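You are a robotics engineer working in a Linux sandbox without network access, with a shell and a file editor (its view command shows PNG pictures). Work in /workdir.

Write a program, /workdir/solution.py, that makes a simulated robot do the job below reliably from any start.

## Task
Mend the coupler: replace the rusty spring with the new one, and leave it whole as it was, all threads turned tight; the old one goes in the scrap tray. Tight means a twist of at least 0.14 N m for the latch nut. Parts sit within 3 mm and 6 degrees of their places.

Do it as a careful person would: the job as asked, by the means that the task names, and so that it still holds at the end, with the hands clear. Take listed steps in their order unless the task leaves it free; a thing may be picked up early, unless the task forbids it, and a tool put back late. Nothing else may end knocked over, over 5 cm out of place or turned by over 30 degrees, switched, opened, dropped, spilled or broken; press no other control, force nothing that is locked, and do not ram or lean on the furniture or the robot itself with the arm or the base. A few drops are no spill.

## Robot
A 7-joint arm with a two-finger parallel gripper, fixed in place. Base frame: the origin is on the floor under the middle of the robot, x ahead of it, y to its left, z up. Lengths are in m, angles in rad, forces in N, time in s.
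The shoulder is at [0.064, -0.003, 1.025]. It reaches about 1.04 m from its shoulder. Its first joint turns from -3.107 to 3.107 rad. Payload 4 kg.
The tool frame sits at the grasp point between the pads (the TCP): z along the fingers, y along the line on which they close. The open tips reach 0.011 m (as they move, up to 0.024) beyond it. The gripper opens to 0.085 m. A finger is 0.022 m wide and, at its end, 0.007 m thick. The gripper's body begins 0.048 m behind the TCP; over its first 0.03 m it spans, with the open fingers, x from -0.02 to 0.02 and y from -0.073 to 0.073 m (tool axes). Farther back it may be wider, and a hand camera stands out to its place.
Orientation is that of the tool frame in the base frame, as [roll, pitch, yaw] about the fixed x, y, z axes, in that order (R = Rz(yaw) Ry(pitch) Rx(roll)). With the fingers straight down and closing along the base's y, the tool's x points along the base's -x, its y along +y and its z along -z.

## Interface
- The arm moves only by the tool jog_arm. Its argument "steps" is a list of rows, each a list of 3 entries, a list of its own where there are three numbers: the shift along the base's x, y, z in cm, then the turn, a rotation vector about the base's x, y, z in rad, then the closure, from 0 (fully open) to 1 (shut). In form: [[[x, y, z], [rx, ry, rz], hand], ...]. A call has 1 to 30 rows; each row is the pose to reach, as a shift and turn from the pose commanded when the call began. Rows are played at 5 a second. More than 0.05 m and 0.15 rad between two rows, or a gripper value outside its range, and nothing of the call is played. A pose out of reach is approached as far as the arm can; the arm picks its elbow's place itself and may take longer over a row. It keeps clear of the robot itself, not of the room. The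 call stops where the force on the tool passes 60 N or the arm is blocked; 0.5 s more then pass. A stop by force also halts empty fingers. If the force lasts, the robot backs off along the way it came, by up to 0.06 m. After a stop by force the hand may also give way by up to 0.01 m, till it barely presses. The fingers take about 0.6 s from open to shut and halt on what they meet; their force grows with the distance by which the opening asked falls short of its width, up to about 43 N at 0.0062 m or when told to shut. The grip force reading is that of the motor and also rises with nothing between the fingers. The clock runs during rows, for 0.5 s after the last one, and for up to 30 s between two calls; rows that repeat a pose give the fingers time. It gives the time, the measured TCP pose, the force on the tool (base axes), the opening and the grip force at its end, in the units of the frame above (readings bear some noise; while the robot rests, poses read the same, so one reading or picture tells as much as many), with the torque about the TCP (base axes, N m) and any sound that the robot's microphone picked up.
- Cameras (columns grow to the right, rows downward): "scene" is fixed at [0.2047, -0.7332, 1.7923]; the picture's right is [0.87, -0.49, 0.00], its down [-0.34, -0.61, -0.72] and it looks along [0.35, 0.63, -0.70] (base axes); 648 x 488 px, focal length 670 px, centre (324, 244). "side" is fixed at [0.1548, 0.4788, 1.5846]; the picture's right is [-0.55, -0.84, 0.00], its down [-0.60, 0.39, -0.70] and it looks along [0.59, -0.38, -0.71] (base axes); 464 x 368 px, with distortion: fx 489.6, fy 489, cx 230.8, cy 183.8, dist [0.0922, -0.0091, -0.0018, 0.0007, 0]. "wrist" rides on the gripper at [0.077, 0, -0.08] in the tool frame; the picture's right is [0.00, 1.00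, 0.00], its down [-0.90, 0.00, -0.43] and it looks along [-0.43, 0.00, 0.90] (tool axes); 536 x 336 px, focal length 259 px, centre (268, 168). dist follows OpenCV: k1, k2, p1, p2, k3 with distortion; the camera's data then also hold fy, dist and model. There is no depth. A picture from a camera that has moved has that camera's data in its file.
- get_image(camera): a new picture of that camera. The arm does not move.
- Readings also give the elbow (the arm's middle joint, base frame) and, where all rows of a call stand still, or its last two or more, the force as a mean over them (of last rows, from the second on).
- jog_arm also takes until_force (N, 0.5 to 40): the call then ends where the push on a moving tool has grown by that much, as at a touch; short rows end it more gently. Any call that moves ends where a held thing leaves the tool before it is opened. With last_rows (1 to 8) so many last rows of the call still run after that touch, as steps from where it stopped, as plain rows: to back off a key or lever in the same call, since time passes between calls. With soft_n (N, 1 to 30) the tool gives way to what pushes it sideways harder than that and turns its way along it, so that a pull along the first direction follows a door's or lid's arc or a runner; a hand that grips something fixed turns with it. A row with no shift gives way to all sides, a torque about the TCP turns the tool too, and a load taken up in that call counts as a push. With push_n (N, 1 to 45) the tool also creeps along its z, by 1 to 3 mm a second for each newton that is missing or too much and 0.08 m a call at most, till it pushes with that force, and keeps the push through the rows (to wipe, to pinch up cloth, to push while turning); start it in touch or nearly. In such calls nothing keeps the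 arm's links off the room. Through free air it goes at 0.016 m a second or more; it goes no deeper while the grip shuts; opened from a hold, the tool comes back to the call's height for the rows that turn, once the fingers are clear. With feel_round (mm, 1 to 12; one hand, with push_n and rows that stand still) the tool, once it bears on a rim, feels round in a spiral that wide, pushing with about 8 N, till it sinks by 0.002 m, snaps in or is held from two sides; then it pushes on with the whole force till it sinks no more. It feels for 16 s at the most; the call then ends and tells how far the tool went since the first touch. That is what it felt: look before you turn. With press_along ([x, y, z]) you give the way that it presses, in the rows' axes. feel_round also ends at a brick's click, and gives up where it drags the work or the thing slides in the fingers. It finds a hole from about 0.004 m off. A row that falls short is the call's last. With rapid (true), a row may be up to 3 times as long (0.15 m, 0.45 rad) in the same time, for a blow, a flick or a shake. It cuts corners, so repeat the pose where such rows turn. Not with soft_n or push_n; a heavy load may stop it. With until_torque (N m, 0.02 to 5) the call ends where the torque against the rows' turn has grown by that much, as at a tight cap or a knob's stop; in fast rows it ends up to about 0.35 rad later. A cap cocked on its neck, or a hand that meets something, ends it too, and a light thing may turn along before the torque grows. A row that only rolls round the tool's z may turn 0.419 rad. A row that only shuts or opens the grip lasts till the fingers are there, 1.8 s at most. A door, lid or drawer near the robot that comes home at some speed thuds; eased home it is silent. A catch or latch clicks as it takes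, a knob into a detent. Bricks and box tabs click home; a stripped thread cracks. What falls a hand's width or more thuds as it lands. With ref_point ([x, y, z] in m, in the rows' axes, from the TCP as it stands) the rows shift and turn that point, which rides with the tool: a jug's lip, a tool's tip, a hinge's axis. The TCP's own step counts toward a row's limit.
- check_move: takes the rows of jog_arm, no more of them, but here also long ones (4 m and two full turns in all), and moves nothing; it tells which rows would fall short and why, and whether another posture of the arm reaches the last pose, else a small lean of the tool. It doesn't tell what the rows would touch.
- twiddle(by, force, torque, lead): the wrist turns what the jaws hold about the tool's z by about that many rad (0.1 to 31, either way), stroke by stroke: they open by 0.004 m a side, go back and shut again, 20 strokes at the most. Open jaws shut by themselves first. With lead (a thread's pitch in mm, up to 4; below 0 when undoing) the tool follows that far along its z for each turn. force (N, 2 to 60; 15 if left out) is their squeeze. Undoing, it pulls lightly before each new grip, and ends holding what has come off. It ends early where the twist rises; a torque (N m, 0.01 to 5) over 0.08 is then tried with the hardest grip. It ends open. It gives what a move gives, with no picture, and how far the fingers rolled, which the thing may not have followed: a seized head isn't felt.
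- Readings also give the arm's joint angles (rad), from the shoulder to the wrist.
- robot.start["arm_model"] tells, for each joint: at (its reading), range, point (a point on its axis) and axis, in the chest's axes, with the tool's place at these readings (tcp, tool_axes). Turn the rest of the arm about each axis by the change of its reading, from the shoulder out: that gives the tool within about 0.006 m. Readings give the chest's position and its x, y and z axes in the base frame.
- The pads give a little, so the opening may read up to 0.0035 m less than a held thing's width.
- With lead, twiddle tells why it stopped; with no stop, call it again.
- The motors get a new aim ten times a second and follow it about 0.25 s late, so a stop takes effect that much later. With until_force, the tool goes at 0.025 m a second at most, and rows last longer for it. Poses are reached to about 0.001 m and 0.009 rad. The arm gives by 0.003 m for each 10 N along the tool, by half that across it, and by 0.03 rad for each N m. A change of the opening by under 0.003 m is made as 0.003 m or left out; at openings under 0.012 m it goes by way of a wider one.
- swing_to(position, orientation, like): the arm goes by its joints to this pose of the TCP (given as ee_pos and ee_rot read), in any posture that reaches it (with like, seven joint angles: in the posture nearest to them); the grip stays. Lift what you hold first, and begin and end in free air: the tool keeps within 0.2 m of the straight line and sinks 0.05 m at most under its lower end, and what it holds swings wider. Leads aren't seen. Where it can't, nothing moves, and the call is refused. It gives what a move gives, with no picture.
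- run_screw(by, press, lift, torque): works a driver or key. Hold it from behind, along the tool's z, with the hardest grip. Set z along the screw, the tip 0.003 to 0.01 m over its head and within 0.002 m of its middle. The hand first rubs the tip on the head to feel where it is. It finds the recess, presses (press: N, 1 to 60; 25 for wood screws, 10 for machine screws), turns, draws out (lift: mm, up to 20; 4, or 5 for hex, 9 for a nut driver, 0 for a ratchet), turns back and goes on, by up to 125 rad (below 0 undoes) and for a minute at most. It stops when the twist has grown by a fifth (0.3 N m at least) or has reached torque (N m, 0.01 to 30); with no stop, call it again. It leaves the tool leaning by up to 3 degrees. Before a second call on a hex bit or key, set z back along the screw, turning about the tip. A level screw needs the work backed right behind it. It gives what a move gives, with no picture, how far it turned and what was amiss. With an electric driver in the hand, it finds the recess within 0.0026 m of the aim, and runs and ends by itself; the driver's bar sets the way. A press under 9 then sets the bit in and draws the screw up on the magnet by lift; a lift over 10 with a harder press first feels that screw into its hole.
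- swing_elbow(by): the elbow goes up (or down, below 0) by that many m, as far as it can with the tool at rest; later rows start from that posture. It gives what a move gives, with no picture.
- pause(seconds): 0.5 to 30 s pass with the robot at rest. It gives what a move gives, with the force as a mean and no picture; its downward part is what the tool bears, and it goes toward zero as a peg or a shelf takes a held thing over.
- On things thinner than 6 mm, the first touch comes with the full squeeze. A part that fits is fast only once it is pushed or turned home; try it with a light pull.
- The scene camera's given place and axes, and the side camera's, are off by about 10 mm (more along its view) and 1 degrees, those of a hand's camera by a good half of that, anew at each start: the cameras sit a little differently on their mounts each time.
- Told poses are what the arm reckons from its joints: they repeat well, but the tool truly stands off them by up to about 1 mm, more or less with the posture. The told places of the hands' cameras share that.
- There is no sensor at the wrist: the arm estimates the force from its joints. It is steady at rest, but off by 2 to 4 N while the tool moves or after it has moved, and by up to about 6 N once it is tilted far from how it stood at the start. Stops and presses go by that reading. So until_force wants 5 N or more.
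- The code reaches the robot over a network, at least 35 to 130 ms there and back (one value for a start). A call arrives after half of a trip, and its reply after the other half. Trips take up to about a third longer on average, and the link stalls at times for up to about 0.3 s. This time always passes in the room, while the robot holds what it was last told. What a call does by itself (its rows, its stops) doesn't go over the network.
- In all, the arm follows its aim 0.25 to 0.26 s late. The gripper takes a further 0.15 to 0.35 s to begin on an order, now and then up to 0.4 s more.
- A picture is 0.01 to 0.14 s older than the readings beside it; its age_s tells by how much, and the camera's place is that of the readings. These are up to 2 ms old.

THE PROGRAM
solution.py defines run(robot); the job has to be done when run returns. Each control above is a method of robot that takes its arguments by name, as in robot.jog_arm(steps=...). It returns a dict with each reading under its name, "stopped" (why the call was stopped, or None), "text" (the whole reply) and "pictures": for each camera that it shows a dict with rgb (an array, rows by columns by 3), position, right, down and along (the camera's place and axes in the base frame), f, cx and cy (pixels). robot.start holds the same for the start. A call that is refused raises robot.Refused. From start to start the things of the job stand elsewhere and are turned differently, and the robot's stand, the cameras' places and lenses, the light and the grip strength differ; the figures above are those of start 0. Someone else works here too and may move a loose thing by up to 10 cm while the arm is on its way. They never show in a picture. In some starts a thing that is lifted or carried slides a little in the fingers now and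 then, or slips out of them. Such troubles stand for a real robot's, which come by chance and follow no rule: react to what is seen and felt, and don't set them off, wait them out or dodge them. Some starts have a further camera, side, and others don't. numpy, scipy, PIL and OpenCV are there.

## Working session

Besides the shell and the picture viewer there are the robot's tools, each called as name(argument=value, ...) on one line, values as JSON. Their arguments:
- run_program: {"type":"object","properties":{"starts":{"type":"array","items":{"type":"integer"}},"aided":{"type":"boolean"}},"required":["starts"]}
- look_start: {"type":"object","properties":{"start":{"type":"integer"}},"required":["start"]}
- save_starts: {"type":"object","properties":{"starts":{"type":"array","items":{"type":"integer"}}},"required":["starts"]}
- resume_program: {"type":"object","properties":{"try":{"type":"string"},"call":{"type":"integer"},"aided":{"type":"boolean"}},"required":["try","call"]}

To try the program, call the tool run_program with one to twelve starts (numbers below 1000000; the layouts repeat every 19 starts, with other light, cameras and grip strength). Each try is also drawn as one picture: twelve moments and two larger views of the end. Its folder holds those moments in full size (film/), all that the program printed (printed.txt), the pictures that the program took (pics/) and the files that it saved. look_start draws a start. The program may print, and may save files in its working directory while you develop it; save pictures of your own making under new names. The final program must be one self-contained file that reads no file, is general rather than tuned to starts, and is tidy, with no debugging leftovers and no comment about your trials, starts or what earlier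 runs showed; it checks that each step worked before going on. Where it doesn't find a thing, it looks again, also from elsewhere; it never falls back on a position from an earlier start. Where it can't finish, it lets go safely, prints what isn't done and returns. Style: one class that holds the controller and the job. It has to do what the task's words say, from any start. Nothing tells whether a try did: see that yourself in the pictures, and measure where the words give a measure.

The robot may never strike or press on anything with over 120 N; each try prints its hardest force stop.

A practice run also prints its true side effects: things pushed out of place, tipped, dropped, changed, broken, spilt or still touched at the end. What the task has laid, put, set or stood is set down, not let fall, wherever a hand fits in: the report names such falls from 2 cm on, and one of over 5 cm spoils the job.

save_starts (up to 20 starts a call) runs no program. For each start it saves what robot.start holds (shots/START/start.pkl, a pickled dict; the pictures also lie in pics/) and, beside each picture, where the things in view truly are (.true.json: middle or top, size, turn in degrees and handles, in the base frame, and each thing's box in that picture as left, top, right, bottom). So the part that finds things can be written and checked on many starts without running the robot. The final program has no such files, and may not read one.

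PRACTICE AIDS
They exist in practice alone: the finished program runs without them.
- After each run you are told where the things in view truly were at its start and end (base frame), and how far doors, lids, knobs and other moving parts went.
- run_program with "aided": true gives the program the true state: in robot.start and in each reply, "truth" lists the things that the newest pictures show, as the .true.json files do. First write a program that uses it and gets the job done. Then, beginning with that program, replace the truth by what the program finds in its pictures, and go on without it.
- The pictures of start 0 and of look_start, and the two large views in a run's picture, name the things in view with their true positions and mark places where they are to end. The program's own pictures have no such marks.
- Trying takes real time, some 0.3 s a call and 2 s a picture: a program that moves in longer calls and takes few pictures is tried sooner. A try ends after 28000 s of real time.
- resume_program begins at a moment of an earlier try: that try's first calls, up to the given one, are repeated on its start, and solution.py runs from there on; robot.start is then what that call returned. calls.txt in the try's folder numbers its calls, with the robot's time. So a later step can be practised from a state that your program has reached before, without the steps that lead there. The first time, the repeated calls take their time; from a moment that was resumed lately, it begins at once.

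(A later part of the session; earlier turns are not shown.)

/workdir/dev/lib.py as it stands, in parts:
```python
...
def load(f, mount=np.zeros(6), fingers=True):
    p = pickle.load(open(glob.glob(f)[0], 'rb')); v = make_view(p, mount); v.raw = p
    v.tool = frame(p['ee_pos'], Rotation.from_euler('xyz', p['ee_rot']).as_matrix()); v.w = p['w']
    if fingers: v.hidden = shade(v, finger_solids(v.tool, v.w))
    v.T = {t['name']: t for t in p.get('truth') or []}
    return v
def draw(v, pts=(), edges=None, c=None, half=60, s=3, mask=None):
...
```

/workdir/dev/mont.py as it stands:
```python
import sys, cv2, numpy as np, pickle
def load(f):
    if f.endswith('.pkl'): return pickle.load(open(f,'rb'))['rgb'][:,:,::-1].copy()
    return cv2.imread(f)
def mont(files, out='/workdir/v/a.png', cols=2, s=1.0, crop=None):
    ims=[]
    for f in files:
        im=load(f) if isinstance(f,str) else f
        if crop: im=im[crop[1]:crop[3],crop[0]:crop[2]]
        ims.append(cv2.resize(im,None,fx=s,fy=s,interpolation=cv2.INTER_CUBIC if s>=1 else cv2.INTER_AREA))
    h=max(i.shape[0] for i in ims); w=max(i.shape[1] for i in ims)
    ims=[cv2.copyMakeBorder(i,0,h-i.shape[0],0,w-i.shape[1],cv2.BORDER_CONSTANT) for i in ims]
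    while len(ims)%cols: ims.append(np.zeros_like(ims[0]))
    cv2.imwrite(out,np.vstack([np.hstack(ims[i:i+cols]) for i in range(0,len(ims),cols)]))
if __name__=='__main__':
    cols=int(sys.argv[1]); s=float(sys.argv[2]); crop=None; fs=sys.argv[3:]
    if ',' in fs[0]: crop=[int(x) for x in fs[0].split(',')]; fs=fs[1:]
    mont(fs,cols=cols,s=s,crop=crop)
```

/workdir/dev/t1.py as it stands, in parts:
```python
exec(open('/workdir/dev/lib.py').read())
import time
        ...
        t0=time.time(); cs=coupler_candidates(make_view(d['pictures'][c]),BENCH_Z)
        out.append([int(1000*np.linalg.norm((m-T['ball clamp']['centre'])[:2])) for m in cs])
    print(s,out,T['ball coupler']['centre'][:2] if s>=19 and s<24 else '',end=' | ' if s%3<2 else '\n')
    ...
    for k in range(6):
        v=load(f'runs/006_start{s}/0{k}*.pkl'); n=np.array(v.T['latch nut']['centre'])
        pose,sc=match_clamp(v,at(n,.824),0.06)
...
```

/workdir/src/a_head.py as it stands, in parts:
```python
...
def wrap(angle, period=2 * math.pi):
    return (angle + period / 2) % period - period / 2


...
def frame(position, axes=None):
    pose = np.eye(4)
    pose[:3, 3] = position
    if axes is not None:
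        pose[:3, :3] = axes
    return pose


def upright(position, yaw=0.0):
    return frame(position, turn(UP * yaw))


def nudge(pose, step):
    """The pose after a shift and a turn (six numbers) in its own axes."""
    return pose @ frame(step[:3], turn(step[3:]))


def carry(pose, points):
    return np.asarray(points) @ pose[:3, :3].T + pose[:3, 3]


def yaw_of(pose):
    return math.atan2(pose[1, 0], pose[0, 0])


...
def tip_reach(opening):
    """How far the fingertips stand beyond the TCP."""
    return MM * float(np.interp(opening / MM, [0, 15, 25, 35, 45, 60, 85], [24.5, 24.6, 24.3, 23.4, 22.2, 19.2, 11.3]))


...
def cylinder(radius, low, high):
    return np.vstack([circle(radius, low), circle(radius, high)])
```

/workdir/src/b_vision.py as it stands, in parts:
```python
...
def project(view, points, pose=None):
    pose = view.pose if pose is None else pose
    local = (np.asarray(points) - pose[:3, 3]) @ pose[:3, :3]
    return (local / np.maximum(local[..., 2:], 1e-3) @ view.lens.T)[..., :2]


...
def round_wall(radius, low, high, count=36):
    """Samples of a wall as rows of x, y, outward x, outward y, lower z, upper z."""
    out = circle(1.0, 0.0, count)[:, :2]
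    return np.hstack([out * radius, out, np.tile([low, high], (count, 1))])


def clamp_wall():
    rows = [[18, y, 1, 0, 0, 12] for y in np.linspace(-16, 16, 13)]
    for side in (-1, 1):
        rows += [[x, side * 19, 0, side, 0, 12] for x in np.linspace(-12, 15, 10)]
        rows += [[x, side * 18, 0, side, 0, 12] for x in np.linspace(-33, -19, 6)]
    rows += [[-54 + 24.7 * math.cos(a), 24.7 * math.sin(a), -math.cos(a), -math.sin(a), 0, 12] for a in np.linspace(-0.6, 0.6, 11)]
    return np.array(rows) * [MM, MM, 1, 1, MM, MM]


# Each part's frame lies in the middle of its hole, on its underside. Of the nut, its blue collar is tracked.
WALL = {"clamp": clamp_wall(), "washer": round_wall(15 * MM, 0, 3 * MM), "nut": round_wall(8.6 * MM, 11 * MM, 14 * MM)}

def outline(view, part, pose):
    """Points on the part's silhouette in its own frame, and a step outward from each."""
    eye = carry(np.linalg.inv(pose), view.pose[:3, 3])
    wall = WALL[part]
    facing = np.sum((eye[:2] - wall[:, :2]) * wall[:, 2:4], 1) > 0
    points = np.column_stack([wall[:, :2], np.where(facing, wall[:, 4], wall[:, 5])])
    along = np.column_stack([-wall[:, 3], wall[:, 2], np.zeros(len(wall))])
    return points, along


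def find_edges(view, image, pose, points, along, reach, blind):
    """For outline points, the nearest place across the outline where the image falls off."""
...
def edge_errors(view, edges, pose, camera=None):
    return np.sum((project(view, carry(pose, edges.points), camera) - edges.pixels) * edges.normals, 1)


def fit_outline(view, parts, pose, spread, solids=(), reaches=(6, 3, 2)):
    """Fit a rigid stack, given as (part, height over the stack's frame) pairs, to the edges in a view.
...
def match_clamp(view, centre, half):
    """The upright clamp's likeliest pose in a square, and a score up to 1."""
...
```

View /workdir/v/a.png

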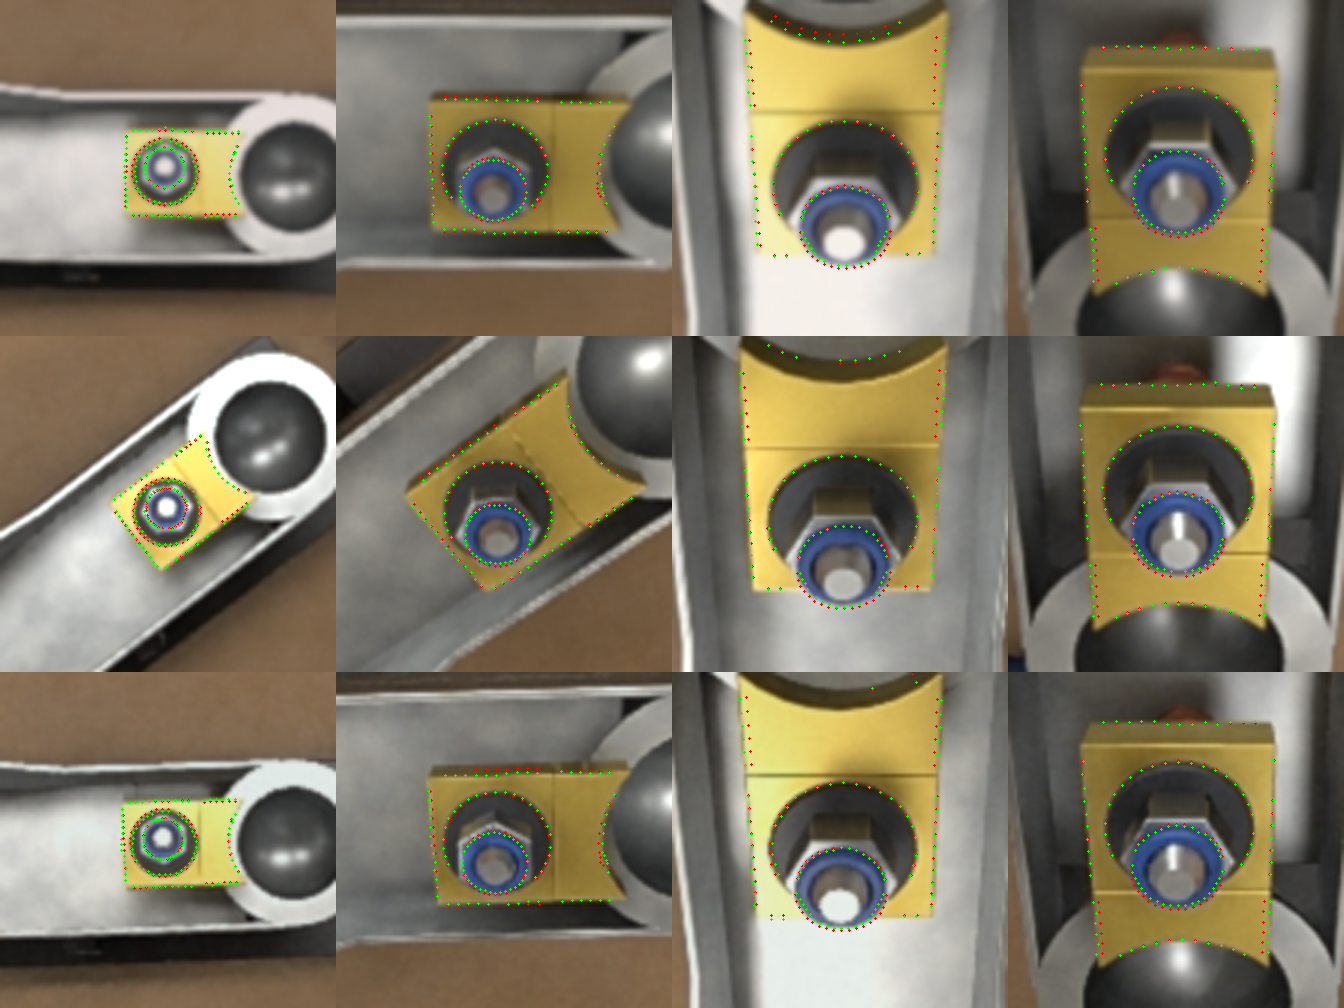

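```bash
cd /workdir; cat > dev/t2.py <<'EOF'
exec(open('/workdir/dev/lib.py').read())
STACK=[('clamp',0),('washer',.012),('nut',.015)]; SOL=[cylinder(.012,.015,.027),cylinder(.0095,.027,.030),cylinder(.006,.02,.034)]
names=['back','backF','side','noseside','arc','washer','washerF','ring','ringF']
def group(P):
    x,y,z=(P*1000).T; r=np.hypot(x,y); g=np.full(len(P),-1); o=np.zeros_like(P)
    def put(m,k,d): g[m]=k; o[m]=np.broadcast_to(d,P.shape)[m]
    rad=np.column_stack([x/r,y/r,0*x]); sy=np.column_stack([0*x,np.sign(y),0*x])
    put((abs(x-18)<.01)&(z>11),0,[1,0,0]); put((abs(x-18)<.01)&(z<1),1,[1,0,0])
    put((abs(abs(y)-19)<.01)&(z>11),2,sy); put((abs(abs(y)-18)<.01)&(z>11),3,sy)
    put((abs(np.hypot(x+54,y)-24.7)<.01)&(z>11),4,[-1,0,0])
    put((abs(r-15)<.01)&(z>14),5,rad); put((abs(r-15)<.01)&(z<13),6,rad)
    put((abs(r-8.6)<.01)&(z>28),7,rad); put((abs(r-8.6)<.01)&(z<27),8,rad)
    return g,o
for s in [0,1,4,5,7,14]:
    V=[load(f'runs/006_start{s}/0{k}*.pkl') for k in range(6)]
    n=np.array(V[0].T['latch nut']['centre']); yaw=np.radians(V[0].T['ball clamp']['yaw']); E=[]
    for v in V:
        pose,sc=match_clamp(v,at(n,.824),0.06)
        p2,sh,e=fit_outline(v,STACK,pose,[.005,.005,.005,.02,.02,.15],SOL); g,o=group(e.points); m=g>=0
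        E.append(SimpleNamespace(points=e.points[m],pixels=e.pixels[m],normals=e.normals[m],g=g[m],o=o[m]))
    def res(x,show=False):
        out=[]
        for k,(v,e) in enumerate(zip(V,E)):
            pose=upright(at(n,.824)+[x[6]*MM,x[7]*MM,0]+x[20+3*k:23+3*k]*MM,yaw+x[8]*.01)
            e2=SimpleNamespace(points=e.points+e.o*(x[9:18][e.g]*MM)[:,None],pixels=e.pixels,normals=e.normals)
            sg=np.sign(np.sum((project(v,carry(pose,e.points+e.o*MM))-project(v,carry(pose,e.points)))*e.normals,1))
            out.append(edge_errors(v,e2,pose,nudge(v.told,x[:6]*[MM,MM,MM,.01,.01,.01])))
        if show: return out
        return np.concatenate(out+[x[:3]/20,x[3:6]/3,x[18:20],x[20:]/0.15])
    r=least_squares(res,np.zeros(38),loss='soft_l1',f_scale=.5); x=r.x
    print(s,'cam',x[:6],'xy,yaw',x[6:9],'rms',np.array([np.sqrt(np.median(q**2)) for q in res(x,True)]))
    print('    ',dict(zip(names,x[9:18].round(2).tolist())),'fk',np.abs(x[20:]).max().round(2))
EOF
python3 dev/t2.py
```

```text
0 cam [ 2.6   2.64 -3.44  0.47 -0.31  1.24] xy,yaw [ 0.79 -0.11 -2.48] rms [0.24 0.2  0.18 0.2  0.25 0.17]
     {'back': -0.39, 'backF': -0.47, 'side': -0.13, 'noseside': 0.8, 'arc': -0.01, 'washer': -0.41, 'washerF': -0.52, 'ring': -0.6, 'ringF': -0.5} fk 0.03
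1 cam [ 0.26  1.15 -7.09  0.8   0.32 -1.03] xy,yaw [-0.78  2.02  0.85] rms [0.3  0.17 0.22 0.31 0.25 0.17]
     {'back': -0.45, 'backF': -0.59, 'side': -0.26, 'noseside': 0.61, 'arc': -0.16, 'washer': -0.67, 'washerF': -0.69, 'ring': -0.79, 'ringF': -0.57} fk 0.25
4 cam [-1.87 -6.8  -7.2  -0.22  0.38 -0.29] xy,yaw [-1.06  0.68  0.74] rms [0.33 0.2  0.13 0.17 0.22 0.21]
     {'back': -0.26, 'backF': -0.45, 'side': -0.17, 'noseside': 0.8, 'arc': -0.18, 'washer': -0.47, 'washerF': -0.4, 'ring': -0.77, 'ringF': -0.47} fk 0.09
5 cam [10.03 -5.02  3.15 -0.34  0.79  0.71] xy,yaw [-0.46 -0.27 -1.41] rms [0.42 0.23 0.21 0.33 0.24 0.16]
     {'back': -0.33, 'backF': -0.54, 'side': -0.18, 'noseside': 0.69, 'arc': -0.16, 'washer': -0.62, 'washerF': -0.59, 'ring': -0.76, 'ringF': -0.61} fk 0.06
7 cam [ 5.67  0.12 -9.22 -1.35  0.74 -0.07] xy,yaw [0.81 1.4  0.35] rms [0.31 0.19 0.16 0.24 0.26 0.2 ]
     {'back': -0.04, 'backF': -0.29, 'side': -0.14, 'noseside': 0.85, 'arc': 0.18, 'washer': -0.44, 'washerF': -0.47, 'ring': -0.59, 'ringF': -0.53} fk 0.42
14 cam [ 2.1  -3.42  1.5   0.18 -0.66  0.78] xy,yaw [ 1.31  0.3  -1.92] rms [0.29 0.25 0.25 0.33 0.31 0.21]
     {'back': -0.6, 'backF': -0.77, 'side': -0.24, 'noseside': 0.6, 'arc': -0.27, 'washer': -0.52, 'washerF': -0.66, 'ring': -0.74, 'ringF': -0.58} fk 0.2
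```

```bash
cd /workdir; python3 - <<'EOF'
import re
s=open('src/b_vision.py').read()
s=s.replace('''    rows = [[18, y, 1, 0, 0, 12] for y in np.linspace(-16, 16, 13)]
    for side in (-1, 1):
        rows += [[x, side * 19, 0, side, 0, 12] for x in np.linspace(-12, 15, 10)]
        rows += [[x, side * 18, 0, side, 0, 12] for x in np.linspace(-33, -19, 6)]
''','''    rows = [[17.6, y, 1, 0, 0, 12] for y in np.linspace(-16, 16, 13)]
    for side in (-1, 1):
        rows += [[x, side * 18.8, 0, side, 0, 12] for x in np.linspace(-33, 15, 15)]
''')
s=s.replace('round_wall(15 * MM, 0, 3 * MM), "nut": round_wall(8.6 * MM, 11 * MM, 14 * MM)','round_wall(14.5 * MM, 0, 3 * MM), "nut": round_wall(7.95 * MM, 10.8 * MM, 14 * MM)')
s=s.replace('''    along = np.column_stack([-wall[:, 3], wall[:, 2], np.zeros(len(wall))])
    return points, along
''','''    along = np.column_stack([-wall[:, 3], wall[:, 2], np.zeros(len(wall))])
    # The clamp's flanks and nose mirror dark things, so their lower edges cannot be trusted.
    usable = ~facing | (wall[:, 2] > 0.99) | (part != "clamp")
    return points[usable], along[usable]
''')
s=s.replace('and a step outward from each','and the outline\'s direction at each')
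open('src/b_vision.py','w').write(s)
EOF
cat > dev/t3.py <<'EOF'
exec(open('/workdir/dev/lib.py').read())
STACK=[('clamp',0),('washer',.012),('nut',.015)]; SOL=[cylinder(.012,.015,.027),cylinder(.0095,.027,.030),cylinder(.006,.02,.034)]
def pads(w):
    P=[];A=[]
    for sd in (-1,1):
        for z in np.linspace(-34,-4,12): P.append([11*MM,sd*w/2,tip_reach(w)+z*MM]); A.append([0,0,sd])
        for y in np.linspace(1.5,5,4): P.append([11*MM,sd*(w/2+y*MM),tip_reach(w)-37.5*MM]); A.append([0,-1,0])
    return np.array(P),np.array(A,float)
ims=[]
for s in [0,1,4,5,7,14]:
    V=[load(f'runs/006_start{s}/0{k}*.pkl') for k in range(6)]
    n=np.array(V[0].T['latch nut']['centre']); yaw=np.radians(V[0].T['ball clamp']['yaw']); E=[];Z=[]
    for v in V:
        pose,sc=match_clamp(v,at(n,.824),0.06)
        p2,sh,e=fit_outline(v,STACK,pose,[.005,.005,.005,.02,.02,.15],SOL); E.append(e); Z.append((round(sh,2)))
    for use,fk in (([0,1,2,3,4,5],.3),([0,1,2,3,4,5],1.),([1,2,3,4,5],.3),):
        def res(x):
            out=[]
            for k in use:
                pose=upright(at(n,.824)+[x[6]*MM,x[7]*MM,0]+x[9+3*k:12+3*k]*MM,yaw+x[8]*.01)
                out.append(edge_errors(V[k],E[k],pose,nudge(V[k].told,x[:6]*[MM,MM,MM,.01,.01,.01]))*.5)
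            return np.concatenate(out+[x[:3]/12,x[3:6]/1.5,x[9:]/fk*.5])
        x=least_squares(res,np.zeros(27),loss='soft_l1',f_scale=.5).x
        v=V[4]; v.pose=nudge(v.told,x[:6]*[MM,MM,MM,.01,.01,.01]); P,A=pads(v.w); pose=v.tool
        for reach in (6,3,2):
            e=find_edges(v,v.rgb[:,:,1]*2,pose,P,A,reach,v.hidden*0)
            d=least_squares(lambda d: edge_errors(v,e,nudge(v.tool,np.r_[d*MM,0,0,0])),np.zeros(3),loss='soft_l1',f_scale=.5).x; pose=nudge(v.tool,np.r_[d*MM,0,0,0])
        print(s,'cam',x[:6],'xy',x[6:9],'pads',d,len(e.points),'%.2f'%np.abs(edge_errors(v,e,pose)).mean(), Z if fk==1 else '')
    if s in (0,4,7): ims.append(draw(v,project(v,carry(pose,P)),e,c=(135,255),half=55,s=3))
mont(ims,cols=3)
EOF
python3 dev/t3.py
```

```text
0 cam [ 1.99  2.66 -3.2   0.49  0.03  0.18] xy [ 0.79 -0.11 -1.45] pads [-4.77 -1.02  1.64] 5 0.49 
0 cam [ 1.95  2.99 -3.25  0.66  0.06  0.13] xy [ 0.82 -0.15 -1.39] pads [0. 0. 0.] 0 nan [np.float64(0.97), np.float64(1.0), np.float64(1.0), np.float64(0.97), np.float64(0.99), np.float64(0.99)]
0 cam [ 1.69  2.89 -3.27  0.63  0.2   0.07] xy [ 0.78 -0.11 -1.3 ] pads [-6.23 -0.72  3.1 ] 6 1.25 
1 cam [ 0.9   0.91 -8.43  0.69 -0.03 -0.1 ] xy [-0.72  2.07 -0.18] pads [0. 0. 0.] 0 nan 
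1 cam [ 1.1   1.02 -8.5   0.75 -0.16 -0.09] xy [-0.51  2.16 -0.22] pads [0. 0. 0.] 0 nan [np.float64(1.0), np.float64(1.0), np.float64(1.0), np.float64(0.97), np.float64(1.0), np.float64(0.97)]
1 cam [ 1.12  0.85 -8.36  0.65 -0.15 -0.08] xy [-0.73  2.06 -0.24] pads [0. 0. 0.] 0 nan 
4 cam [-1.56 -6.44 -7.02 -0.09  0.24  0.05] xy [-1.04  0.66  0.38] pads [-7.47 -0.04  4.07] 8 1.15 
4 cam [-1.21 -6.13 -6.94  0.07  0.09  0.02] xy [-0.92  0.5   0.38] pads [-7.58  0.14  4.63] 7 1.28 [np.float64(0.95), np.float64(1.0), np.float64(1.0), np.float64(1.0), np.float64(0.98), np.float64(0.97)]
4 cam [-1.36 -6.43 -7.02 -0.08  0.13  0.08] xy [-1.05  0.65  0.33] pads [-6.69  0.36  3.48] 6 0.97 
5 cam [ 9.75 -5.22  2.47 -0.41  0.95  0.25] xy [-0.48 -0.27 -1.03] pads [ 40.3   30.72 -27.98] 6 1.64 
5 cam [ 9.79 -5.35  2.47 -0.48  0.93  0.21] xy [-0.45 -0.27 -0.99] pads [ 34.63  26.9  -23.61] 4 1.25 [np.float64(1.0), np.float64(0.98), np.float64(1.0), np.float64(0.93), np.float64(1.0), np.float64(0.97)]
5 cam [ 9.7  -5.68  2.52 -0.69  0.98  0.23] xy [-0.46 -0.26 -1.02] pads [0. 0. 0.] 0 nan 
7 cam [ 5.66  0.38 -8.43 -1.2   0.71  0.15] xy [0.86 1.41 0.09] pads [-6.1  -0.55  3.66] 6 1.17 
7 cam [ 5.55  0.94 -8.34 -0.91  0.73  0.17] xy [1.02 1.37 0.12] pads [-4.81 -0.7   2.51] 4 0.11 [np.float64(0.98), np.float64(1.0), np.float64(1.0), np.float64(1.0), np.float64(1.0), np.float64(1.0)]
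7 cam [ 5.72  0.74 -8.45 -1.    0.68  0.18] xy [0.86 1.42 0.07] pads [-6.25 -0.58  3.89] 6 0.94 
14 cam [ 1.57 -3.63  0.14  0.1  -0.37 -0.04] xy [ 1.33  0.34 -1.07] pads [ 1.55 -2.32 -3.16] 7 0.89 
14 cam [ 1.41 -3.31 -0.15  0.26 -0.33 -0.09] xy [ 1.48  0.52 -1.  ] pads [  -3.47    0.63 -100.91] 6 0.99 [np.float64(1.0), np.float64(0.98), np.float64(1.0), np.float64(0.98), np.float64(1.0), np.float64(0.96)]
14 cam [ 1.32 -3.41  0.14  0.23 -0.23 -0.11] xy [ 1.32  0.35 -0.93] pads [-4.55  1.33  0.79] 7 0.96 /workdir/dev/t3.py:28: RuntimeWarning: Mean of empty slice.
  print(s,'cam',x[:6],'xy',x[6:9],'pads',d,len(e.points),'%.2f'%np.abs(edge_errors(v,e,pose)).mean(), Z if fk==1 else '')
numpy/_core/_methods.py:144: RuntimeWarning: invalid value encountered in scalar divide
  ret = ret.dtype.type(ret / rcount)
```

View /workdir/v/a.png

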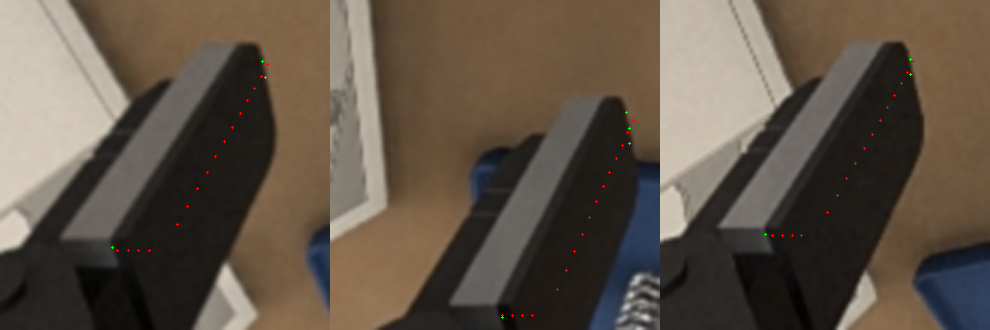

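```bash
cd /workdir; sed -i 's/P.append(\[11\*MM,sd\*w\/2,tip_reach(w)+z\*MM\]); A.append(\[0,0,sd\])/P.append([11*MM,sd*(w\/2+3*MM),tip_reach(w)+z*MM]); A.append([0,0,SG*sd])/; s/np.linspace(1.5,5,4)/np.linspace(4,7,4)/; s/-37.5\*MM\]); A.append(\[0,-1,0\])/-36.5*MM]); A.append([0,-SG,0])/; s/^ims=\[\]/ims=[]; SG=int(sys.argv[1])/; s/, Z if fk==1 else ..)/)/; s/for use,fk in .*/for use,fk in (([0,1,2,3,4,5],.3),([0,1,2,3,4,5],1.)):/' dev/t3.py; python3 dev/t3.py -1 2>/dev/null | cut -d' ' -f1- | sed -E 's/cam.*pads/pads/'; python3 dev/t3.py 1 2>/dev/null| sed -E 's/cam.*pads/pads/' | head -3
```

```text
0 pads [-1.46 -0.9  -0.65] 32 0.18
0 pads [-1.62 -0.89 -0.73] 32 0.16
1 pads [-1.91 -1.68 -1.94] 32 0.24
1 pads [-1.93 -1.64 -2.03] 32 0.22
4 pads [-1.14 -0.03 -0.03] 32 0.23
4 pads [-1.34  0.18 -0.04] 32 0.26
5 pads [-1.66 -1.31 -0.95] 32 0.11
5 pads [-1.59 -1.28 -0.91] 32 0.09
7 pads [-1.06 -0.59  0.07] 32 0.24
7 pads [-1.38 -0.68  0.05] 32 0.22
14 pads [-1.4   0.84 -0.86] 32 0.06
14 pads [-1.45  0.76 -1.18] 32 0.06
0 pads [ 5.29 -0.51 -4.27] 19 0.44
0 pads [ 4.51 -0.05 -3.49] 10 0.51
1 pads [-1.5   3.51 -0.31] 11 0.33
```

```bash
cd /workdir; cat >> src/b_vision.py <<'EOF'

# ---------------------------------------------------------------- hand camera calibration
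def pad_outline(opening):
    """The inner and rear edges of the two grey fingertips, in the tool frame, and their directions."""
    rear = tip_reach(opening) - 38.8 * MM
    points, along = [], []
    for side in (-1, 1):
        points += [[11 * MM, side * (opening / 2 + 2 * MM), rear + z * MM] for z in np.linspace(4, 34, 12)]
        points += [[11 * MM, side * (opening / 2 + y * MM), rear] for y in np.linspace(3.2, 6.2, 5)]
        along += [[0, 0, -side]] * 12 + [[0, 1, 0]] * 5
    return np.array(points), np.array(along, float)


def find_pads(views):
    """Edges of the open fingertips in each view, after a search over the camera's shift on its mount."""
    points, along = pad_outline(views[0].opening)
    inward = np.where(along[:, 1:2] > 0, [0, 0, 1], np.sign(points[:, 1:2]) * [0, 1, 0]) * 1.4 * MM
    shifts = np.stack(np.meshgrid(*[np.arange(-20, 21) * MM] * 3), -1).reshape(-1, 1, 3)
    score = np.inf
    for view in views:
        grey, dark = (map_coordinates(view.rgb[..., 1], project(view, carry(view.tool, points + way * inward - shifts), view.told).T[::-1],
                                      order=0, mode="nearest").T for way in (1, -1))
        score = np.minimum(score, np.clip((grey - dark) / (grey + dark + 10), -0.1, 0.25) * (dark < 80))
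    shift = shifts[np.argmax(score.mean(1)), 0]
    found = []
    for view in views:
        moved = SimpleNamespace(lens=view.lens, pose=frame(view.told[:3, 3] + view.tool[:3, :3] @ shift, view.told[:3, :3]))
        found.append(find_edges(moved, 2 * view.rgb[..., 1], view.tool, points, along, 4, 0 * view.hidden))
    return found


def calibrate(views, stack_edges, stack):
    """The camera's error on its mount, the stack's pose and the misfit in pixels, from views in like postures."""
    pads = find_pads(views)
    scale = np.array([MM] * 3 + [0.01] * 3)

    def misfit(x):
        pose = upright(stack[:3, 3] + x[6:9] * MM, yaw_of(stack) + x[9] * 0.01)
        rows = []
        for view, on_stack, on_pads in zip(views, stack_edges, pads):
            camera = nudge(view.told, x[:6] * scale)
            rows += [edge_errors(view, on_stack, pose, camera), edge_errors(view, on_pads, view.tool, camera)]
        return np.concatenate(rows + [x[:3] / 12, x[3:6] / 1.2])

    fit = least_squares(misfit, np.zeros(10), loss="soft_l1", f_scale=0.5)
    pose = upright(stack[:3, 3] + fit.x[6:9] * MM, yaw_of(stack) + fit.x[9] * 0.01)
    enough = min(len(edges.points) for edges in pads) >= 20
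    return fit.x[:6] * scale, pose, float(np.percentile(np.abs(fit.fun), 75)) if enough else math.inf

EOF
sed -i 's/v.w = p\[.w.\]/v.w = v.opening = p["w"]/' dev/lib.py
cat > dev/t4.py <<'EOF'
exec(open('/workdir/dev/lib.py').read())
import time
STACK=[('clamp',0),('washer',.012),('nut',.015)]; SOL=[cylinder(.012,.015,.027),cylinder(.0095,.027,.030),cylinder(.006,.02,.034)]
M={}
for s in [0,1,4,5,7,14]:
    V=[load(f'runs/006_start{s}/0{k}*.pkl') for k in range(6)]
    n=np.array(V[0].T['latch nut']['centre']); yaw=np.radians(V[0].T['ball clamp']['yaw']); E=[]
    for v in V:
        pose,sc=match_clamp(v,at(n,.824),0.06)
        p2,sh,e=fit_outline(v,STACK,pose,[.005,.005,.005,.02,.02,.15],SOL); E.append(e)
    for use in ([4,5],[2,3]):
        t0=time.time(); m,pose,err=calibrate([V[k] for k in use],[E[k] for k in use],p2)
        d=(pose[:3,3]-at(n,.824))*1000
        print(s,use,'cam',m*[1e3,1e3,1e3,100,100,100],'stack(tool)',V[use[0]].tool[:3,:3].T@d,'yaw %.2f err %.2f t %.1f'%(np.degrees(wrap(yaw_of(pose)-yaw)),err,time.time()-t0))
        if use[0]==4: M[s]=m
pickle.dump(M,open('dev/mounts.pkl','wb'))
EOF
python3 dev/t4.py
```

```text
0 [4, 5] cam [ 2.21  3.03 -3.64  0.71  0.41 -0.3 ] stack(tool) [ 0.17  0.12 -0.57] yaw -0.49 err 0.36 t 1.1
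0 [2, 3] cam [ 0.48  2.66 -3.28  0.37  0.33 -0.3 ] stack(tool) [-0.28 -0.22  0.09] yaw -0.54 err 0.39 t 0.8
1 [4, 5] cam [ 2.49  0.   -7.91  0.48 -0.11 -0.69] stack(tool) [ 1.35 -0.52 -0.37] yaw 0.26 err 0.45 t 1.0
1 [2, 3] cam [ 0.12 -0.05 -7.59 -0.1   0.11 -0.97] stack(tool) [-1.95  1.61  1.76] yaw 0.43 err 0.39 t 0.9
4 [4, 5] cam [-1.27 -5.74 -7.7  -0.23  0.36  0.39] stack(tool) [-0.02 -0.38 -0.32] yaw 0.25 err 0.42 t 1.0
4 [2, 3] cam [-1.38 -6.92 -8.08 -0.32 -0.09  0.62] stack(tool) [ 0.03  0.41 -1.67] yaw -0.26 err 0.46 t 1.0
5 [4, 5] cam [10.81 -5.53  2.36 -0.89  0.86  0.18] stack(tool) [-0.27  0.39 -0.3 ] yaw -0.57 err 0.37 t 1.0
5 [2, 3] cam [ 8.1  -6.01  2.39 -0.77  1.49 -0.39] stack(tool) [-0.05 -0.14 -0.07] yaw -0.15 err 0.50 t 0.8
7 [4, 5] cam [ 7.38  1.6  -9.02 -0.77 -0.15  0.9 ] stack(tool) [ 1.51 -0.33 -0.84] yaw -0.55 err 0.41 t 0.9
7 [2, 3] cam [ 4.88 -0.82 -9.44 -1.91  1.    0.56] stack(tool) [-1.59  0.29 -0.29] yaw -0.14 err 0.46 t 0.8
14 [4, 5] cam [ 0.54 -3.21 -0.24  0.22 -0.26 -0.1 ] stack(tool) [ 1.25  0.25 -1.45] yaw -0.59 err 0.45 t 0.9
14 [2, 3] cam [ 1.79 -4.68  0.06 -0.83 -0.04 -0.08] stack(tool) [-1.67 -0.32  0.56] yaw -0.44 err 0.35 t 0.8
```

```bash
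cd /workdir; ls; ls dev src runs; cat src/a_head.py
```

```text
dev
pics
runs
shots
solution.py
src
start0
v
dev:
base.py
cs.py
e1.py
e2.py
e3.py
e4.py
e5.py
e6.py
lib.py
mont.py
mounts.pkl
t1.py
t2.py
t3.py
t4.py

runs:
002_start11
003_start11
004_start11
005_start11
006_start0
006_start1
006_start14
006_start4
006_start5
006_start7
007_start11

src:
a_head.py
b_vision.py
"""Mend the ball coupler: swap its rusty latch spring for the new one."""
import math
from types import SimpleNamespace

import cv2
import numpy as np
from scipy.ndimage import map_coordinates
from scipy.optimize import least_squares
from scipy.spatial.transform import Rotation

MM = 0.001
UP = np.array([0.0, 0.0, 1.0])

# Heights over the floor; the bench's is a first guess that a touch on the stud corrects.
BENCH_Z = 0.740
STUD_TOP = 117 * MM
# Where each part's underside sits, measured from the top of the stud.
SEAT = {"spring": -67 * MM, "clamp": -33 * MM, "washer": -21 * MM, "nut": -18 * MM}
HEIGHT = {"spring": 34 * MM, "clamp": 12 * MM, "washer": 3 * MM, "nut": 14 * MM}
WIDTH = {"spring": 17.6 * MM, "clamp": 38 * MM, "washer": 30 * MM, "nut": 19 * MM}
BENCH_COLOUR = np.array([137.5, 110.0, 82.0])


# ---------------------------------------------------------------- geometry
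def wrap(angle, period=2 * math.pi):
    return (angle + period / 2) % period - period / 2


def heading(angle):
    return np.array([math.cos(angle), math.sin(angle), 0.0])


def at(point, z):
    return np.array([point[0], point[1], z])


def turn(vector):
    return Rotation.from_rotvec(vector).as_matrix()


def turn_between(start, end):
    return Rotation.from_matrix(end @ start.T).as_rotvec()


def frame(position, axes=None):
    pose = np.eye(4)
    pose[:3, 3] = position
    if axes is not None:
        pose[:3, :3] = axes
    return pose


def upright(position, yaw=0.0):
    return frame(position, turn(UP * yaw))


def nudge(pose, step):
    """The pose after a shift and a turn (six numbers) in its own axes."""
    return pose @ frame(step[:3], turn(step[3:]))


def carry(pose, points):
    return np.asarray(points) @ pose[:3, :3].T + pose[:3, 3]


def yaw_of(pose):
    return math.atan2(pose[1, 0], pose[0, 0])


def tool_axes(azimuth, lean=(0.0, 0.0, 0.0)):
    """Fingers down with the camera toward `azimuth`, then leant by a rotation vector."""
    c, s = math.cos(azimuth), math.sin(azimuth)
    return turn(lean) @ np.array([[c, s, 0.0], [s, -c, 0.0], [0.0, 0.0, -1.0]])


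def swing(start, end):
    """The shortest rotation vector from one unit vector to another."""
    axis = np.cross(start, end)
    size = np.linalg.norm(axis)
    return axis / size * math.atan2(size, start @ end) if size > 1e-9 else np.zeros(3)


def azimuth_and_lean(axes):
    lean = swing(-UP, axes[:3, 2])
    return yaw_of(turn(-lean) @ axes[:3, :3]), lean


def tip_reach(opening):
    """How far the fingertips stand beyond the TCP."""
    return MM * float(np.interp(opening / MM, [0, 15, 25, 35, 45, 60, 85], [24.5, 24.6, 24.3, 23.4, 22.2, 19.2, 11.3]))


def box_corners(xs, ys, zs):
    return np.array([[x, y, z] for x in xs for y in ys for z in zs])


def circle(radius, z, count=24):
    angles = np.arange(count) * 2 * math.pi / count
    return np.stack([radius * np.cos(angles), radius * np.sin(angles), np.full(count, z)], 1)


def cylinder(radius, low, high):
    return np.vstack([circle(radius, low), circle(radius, high)])
```

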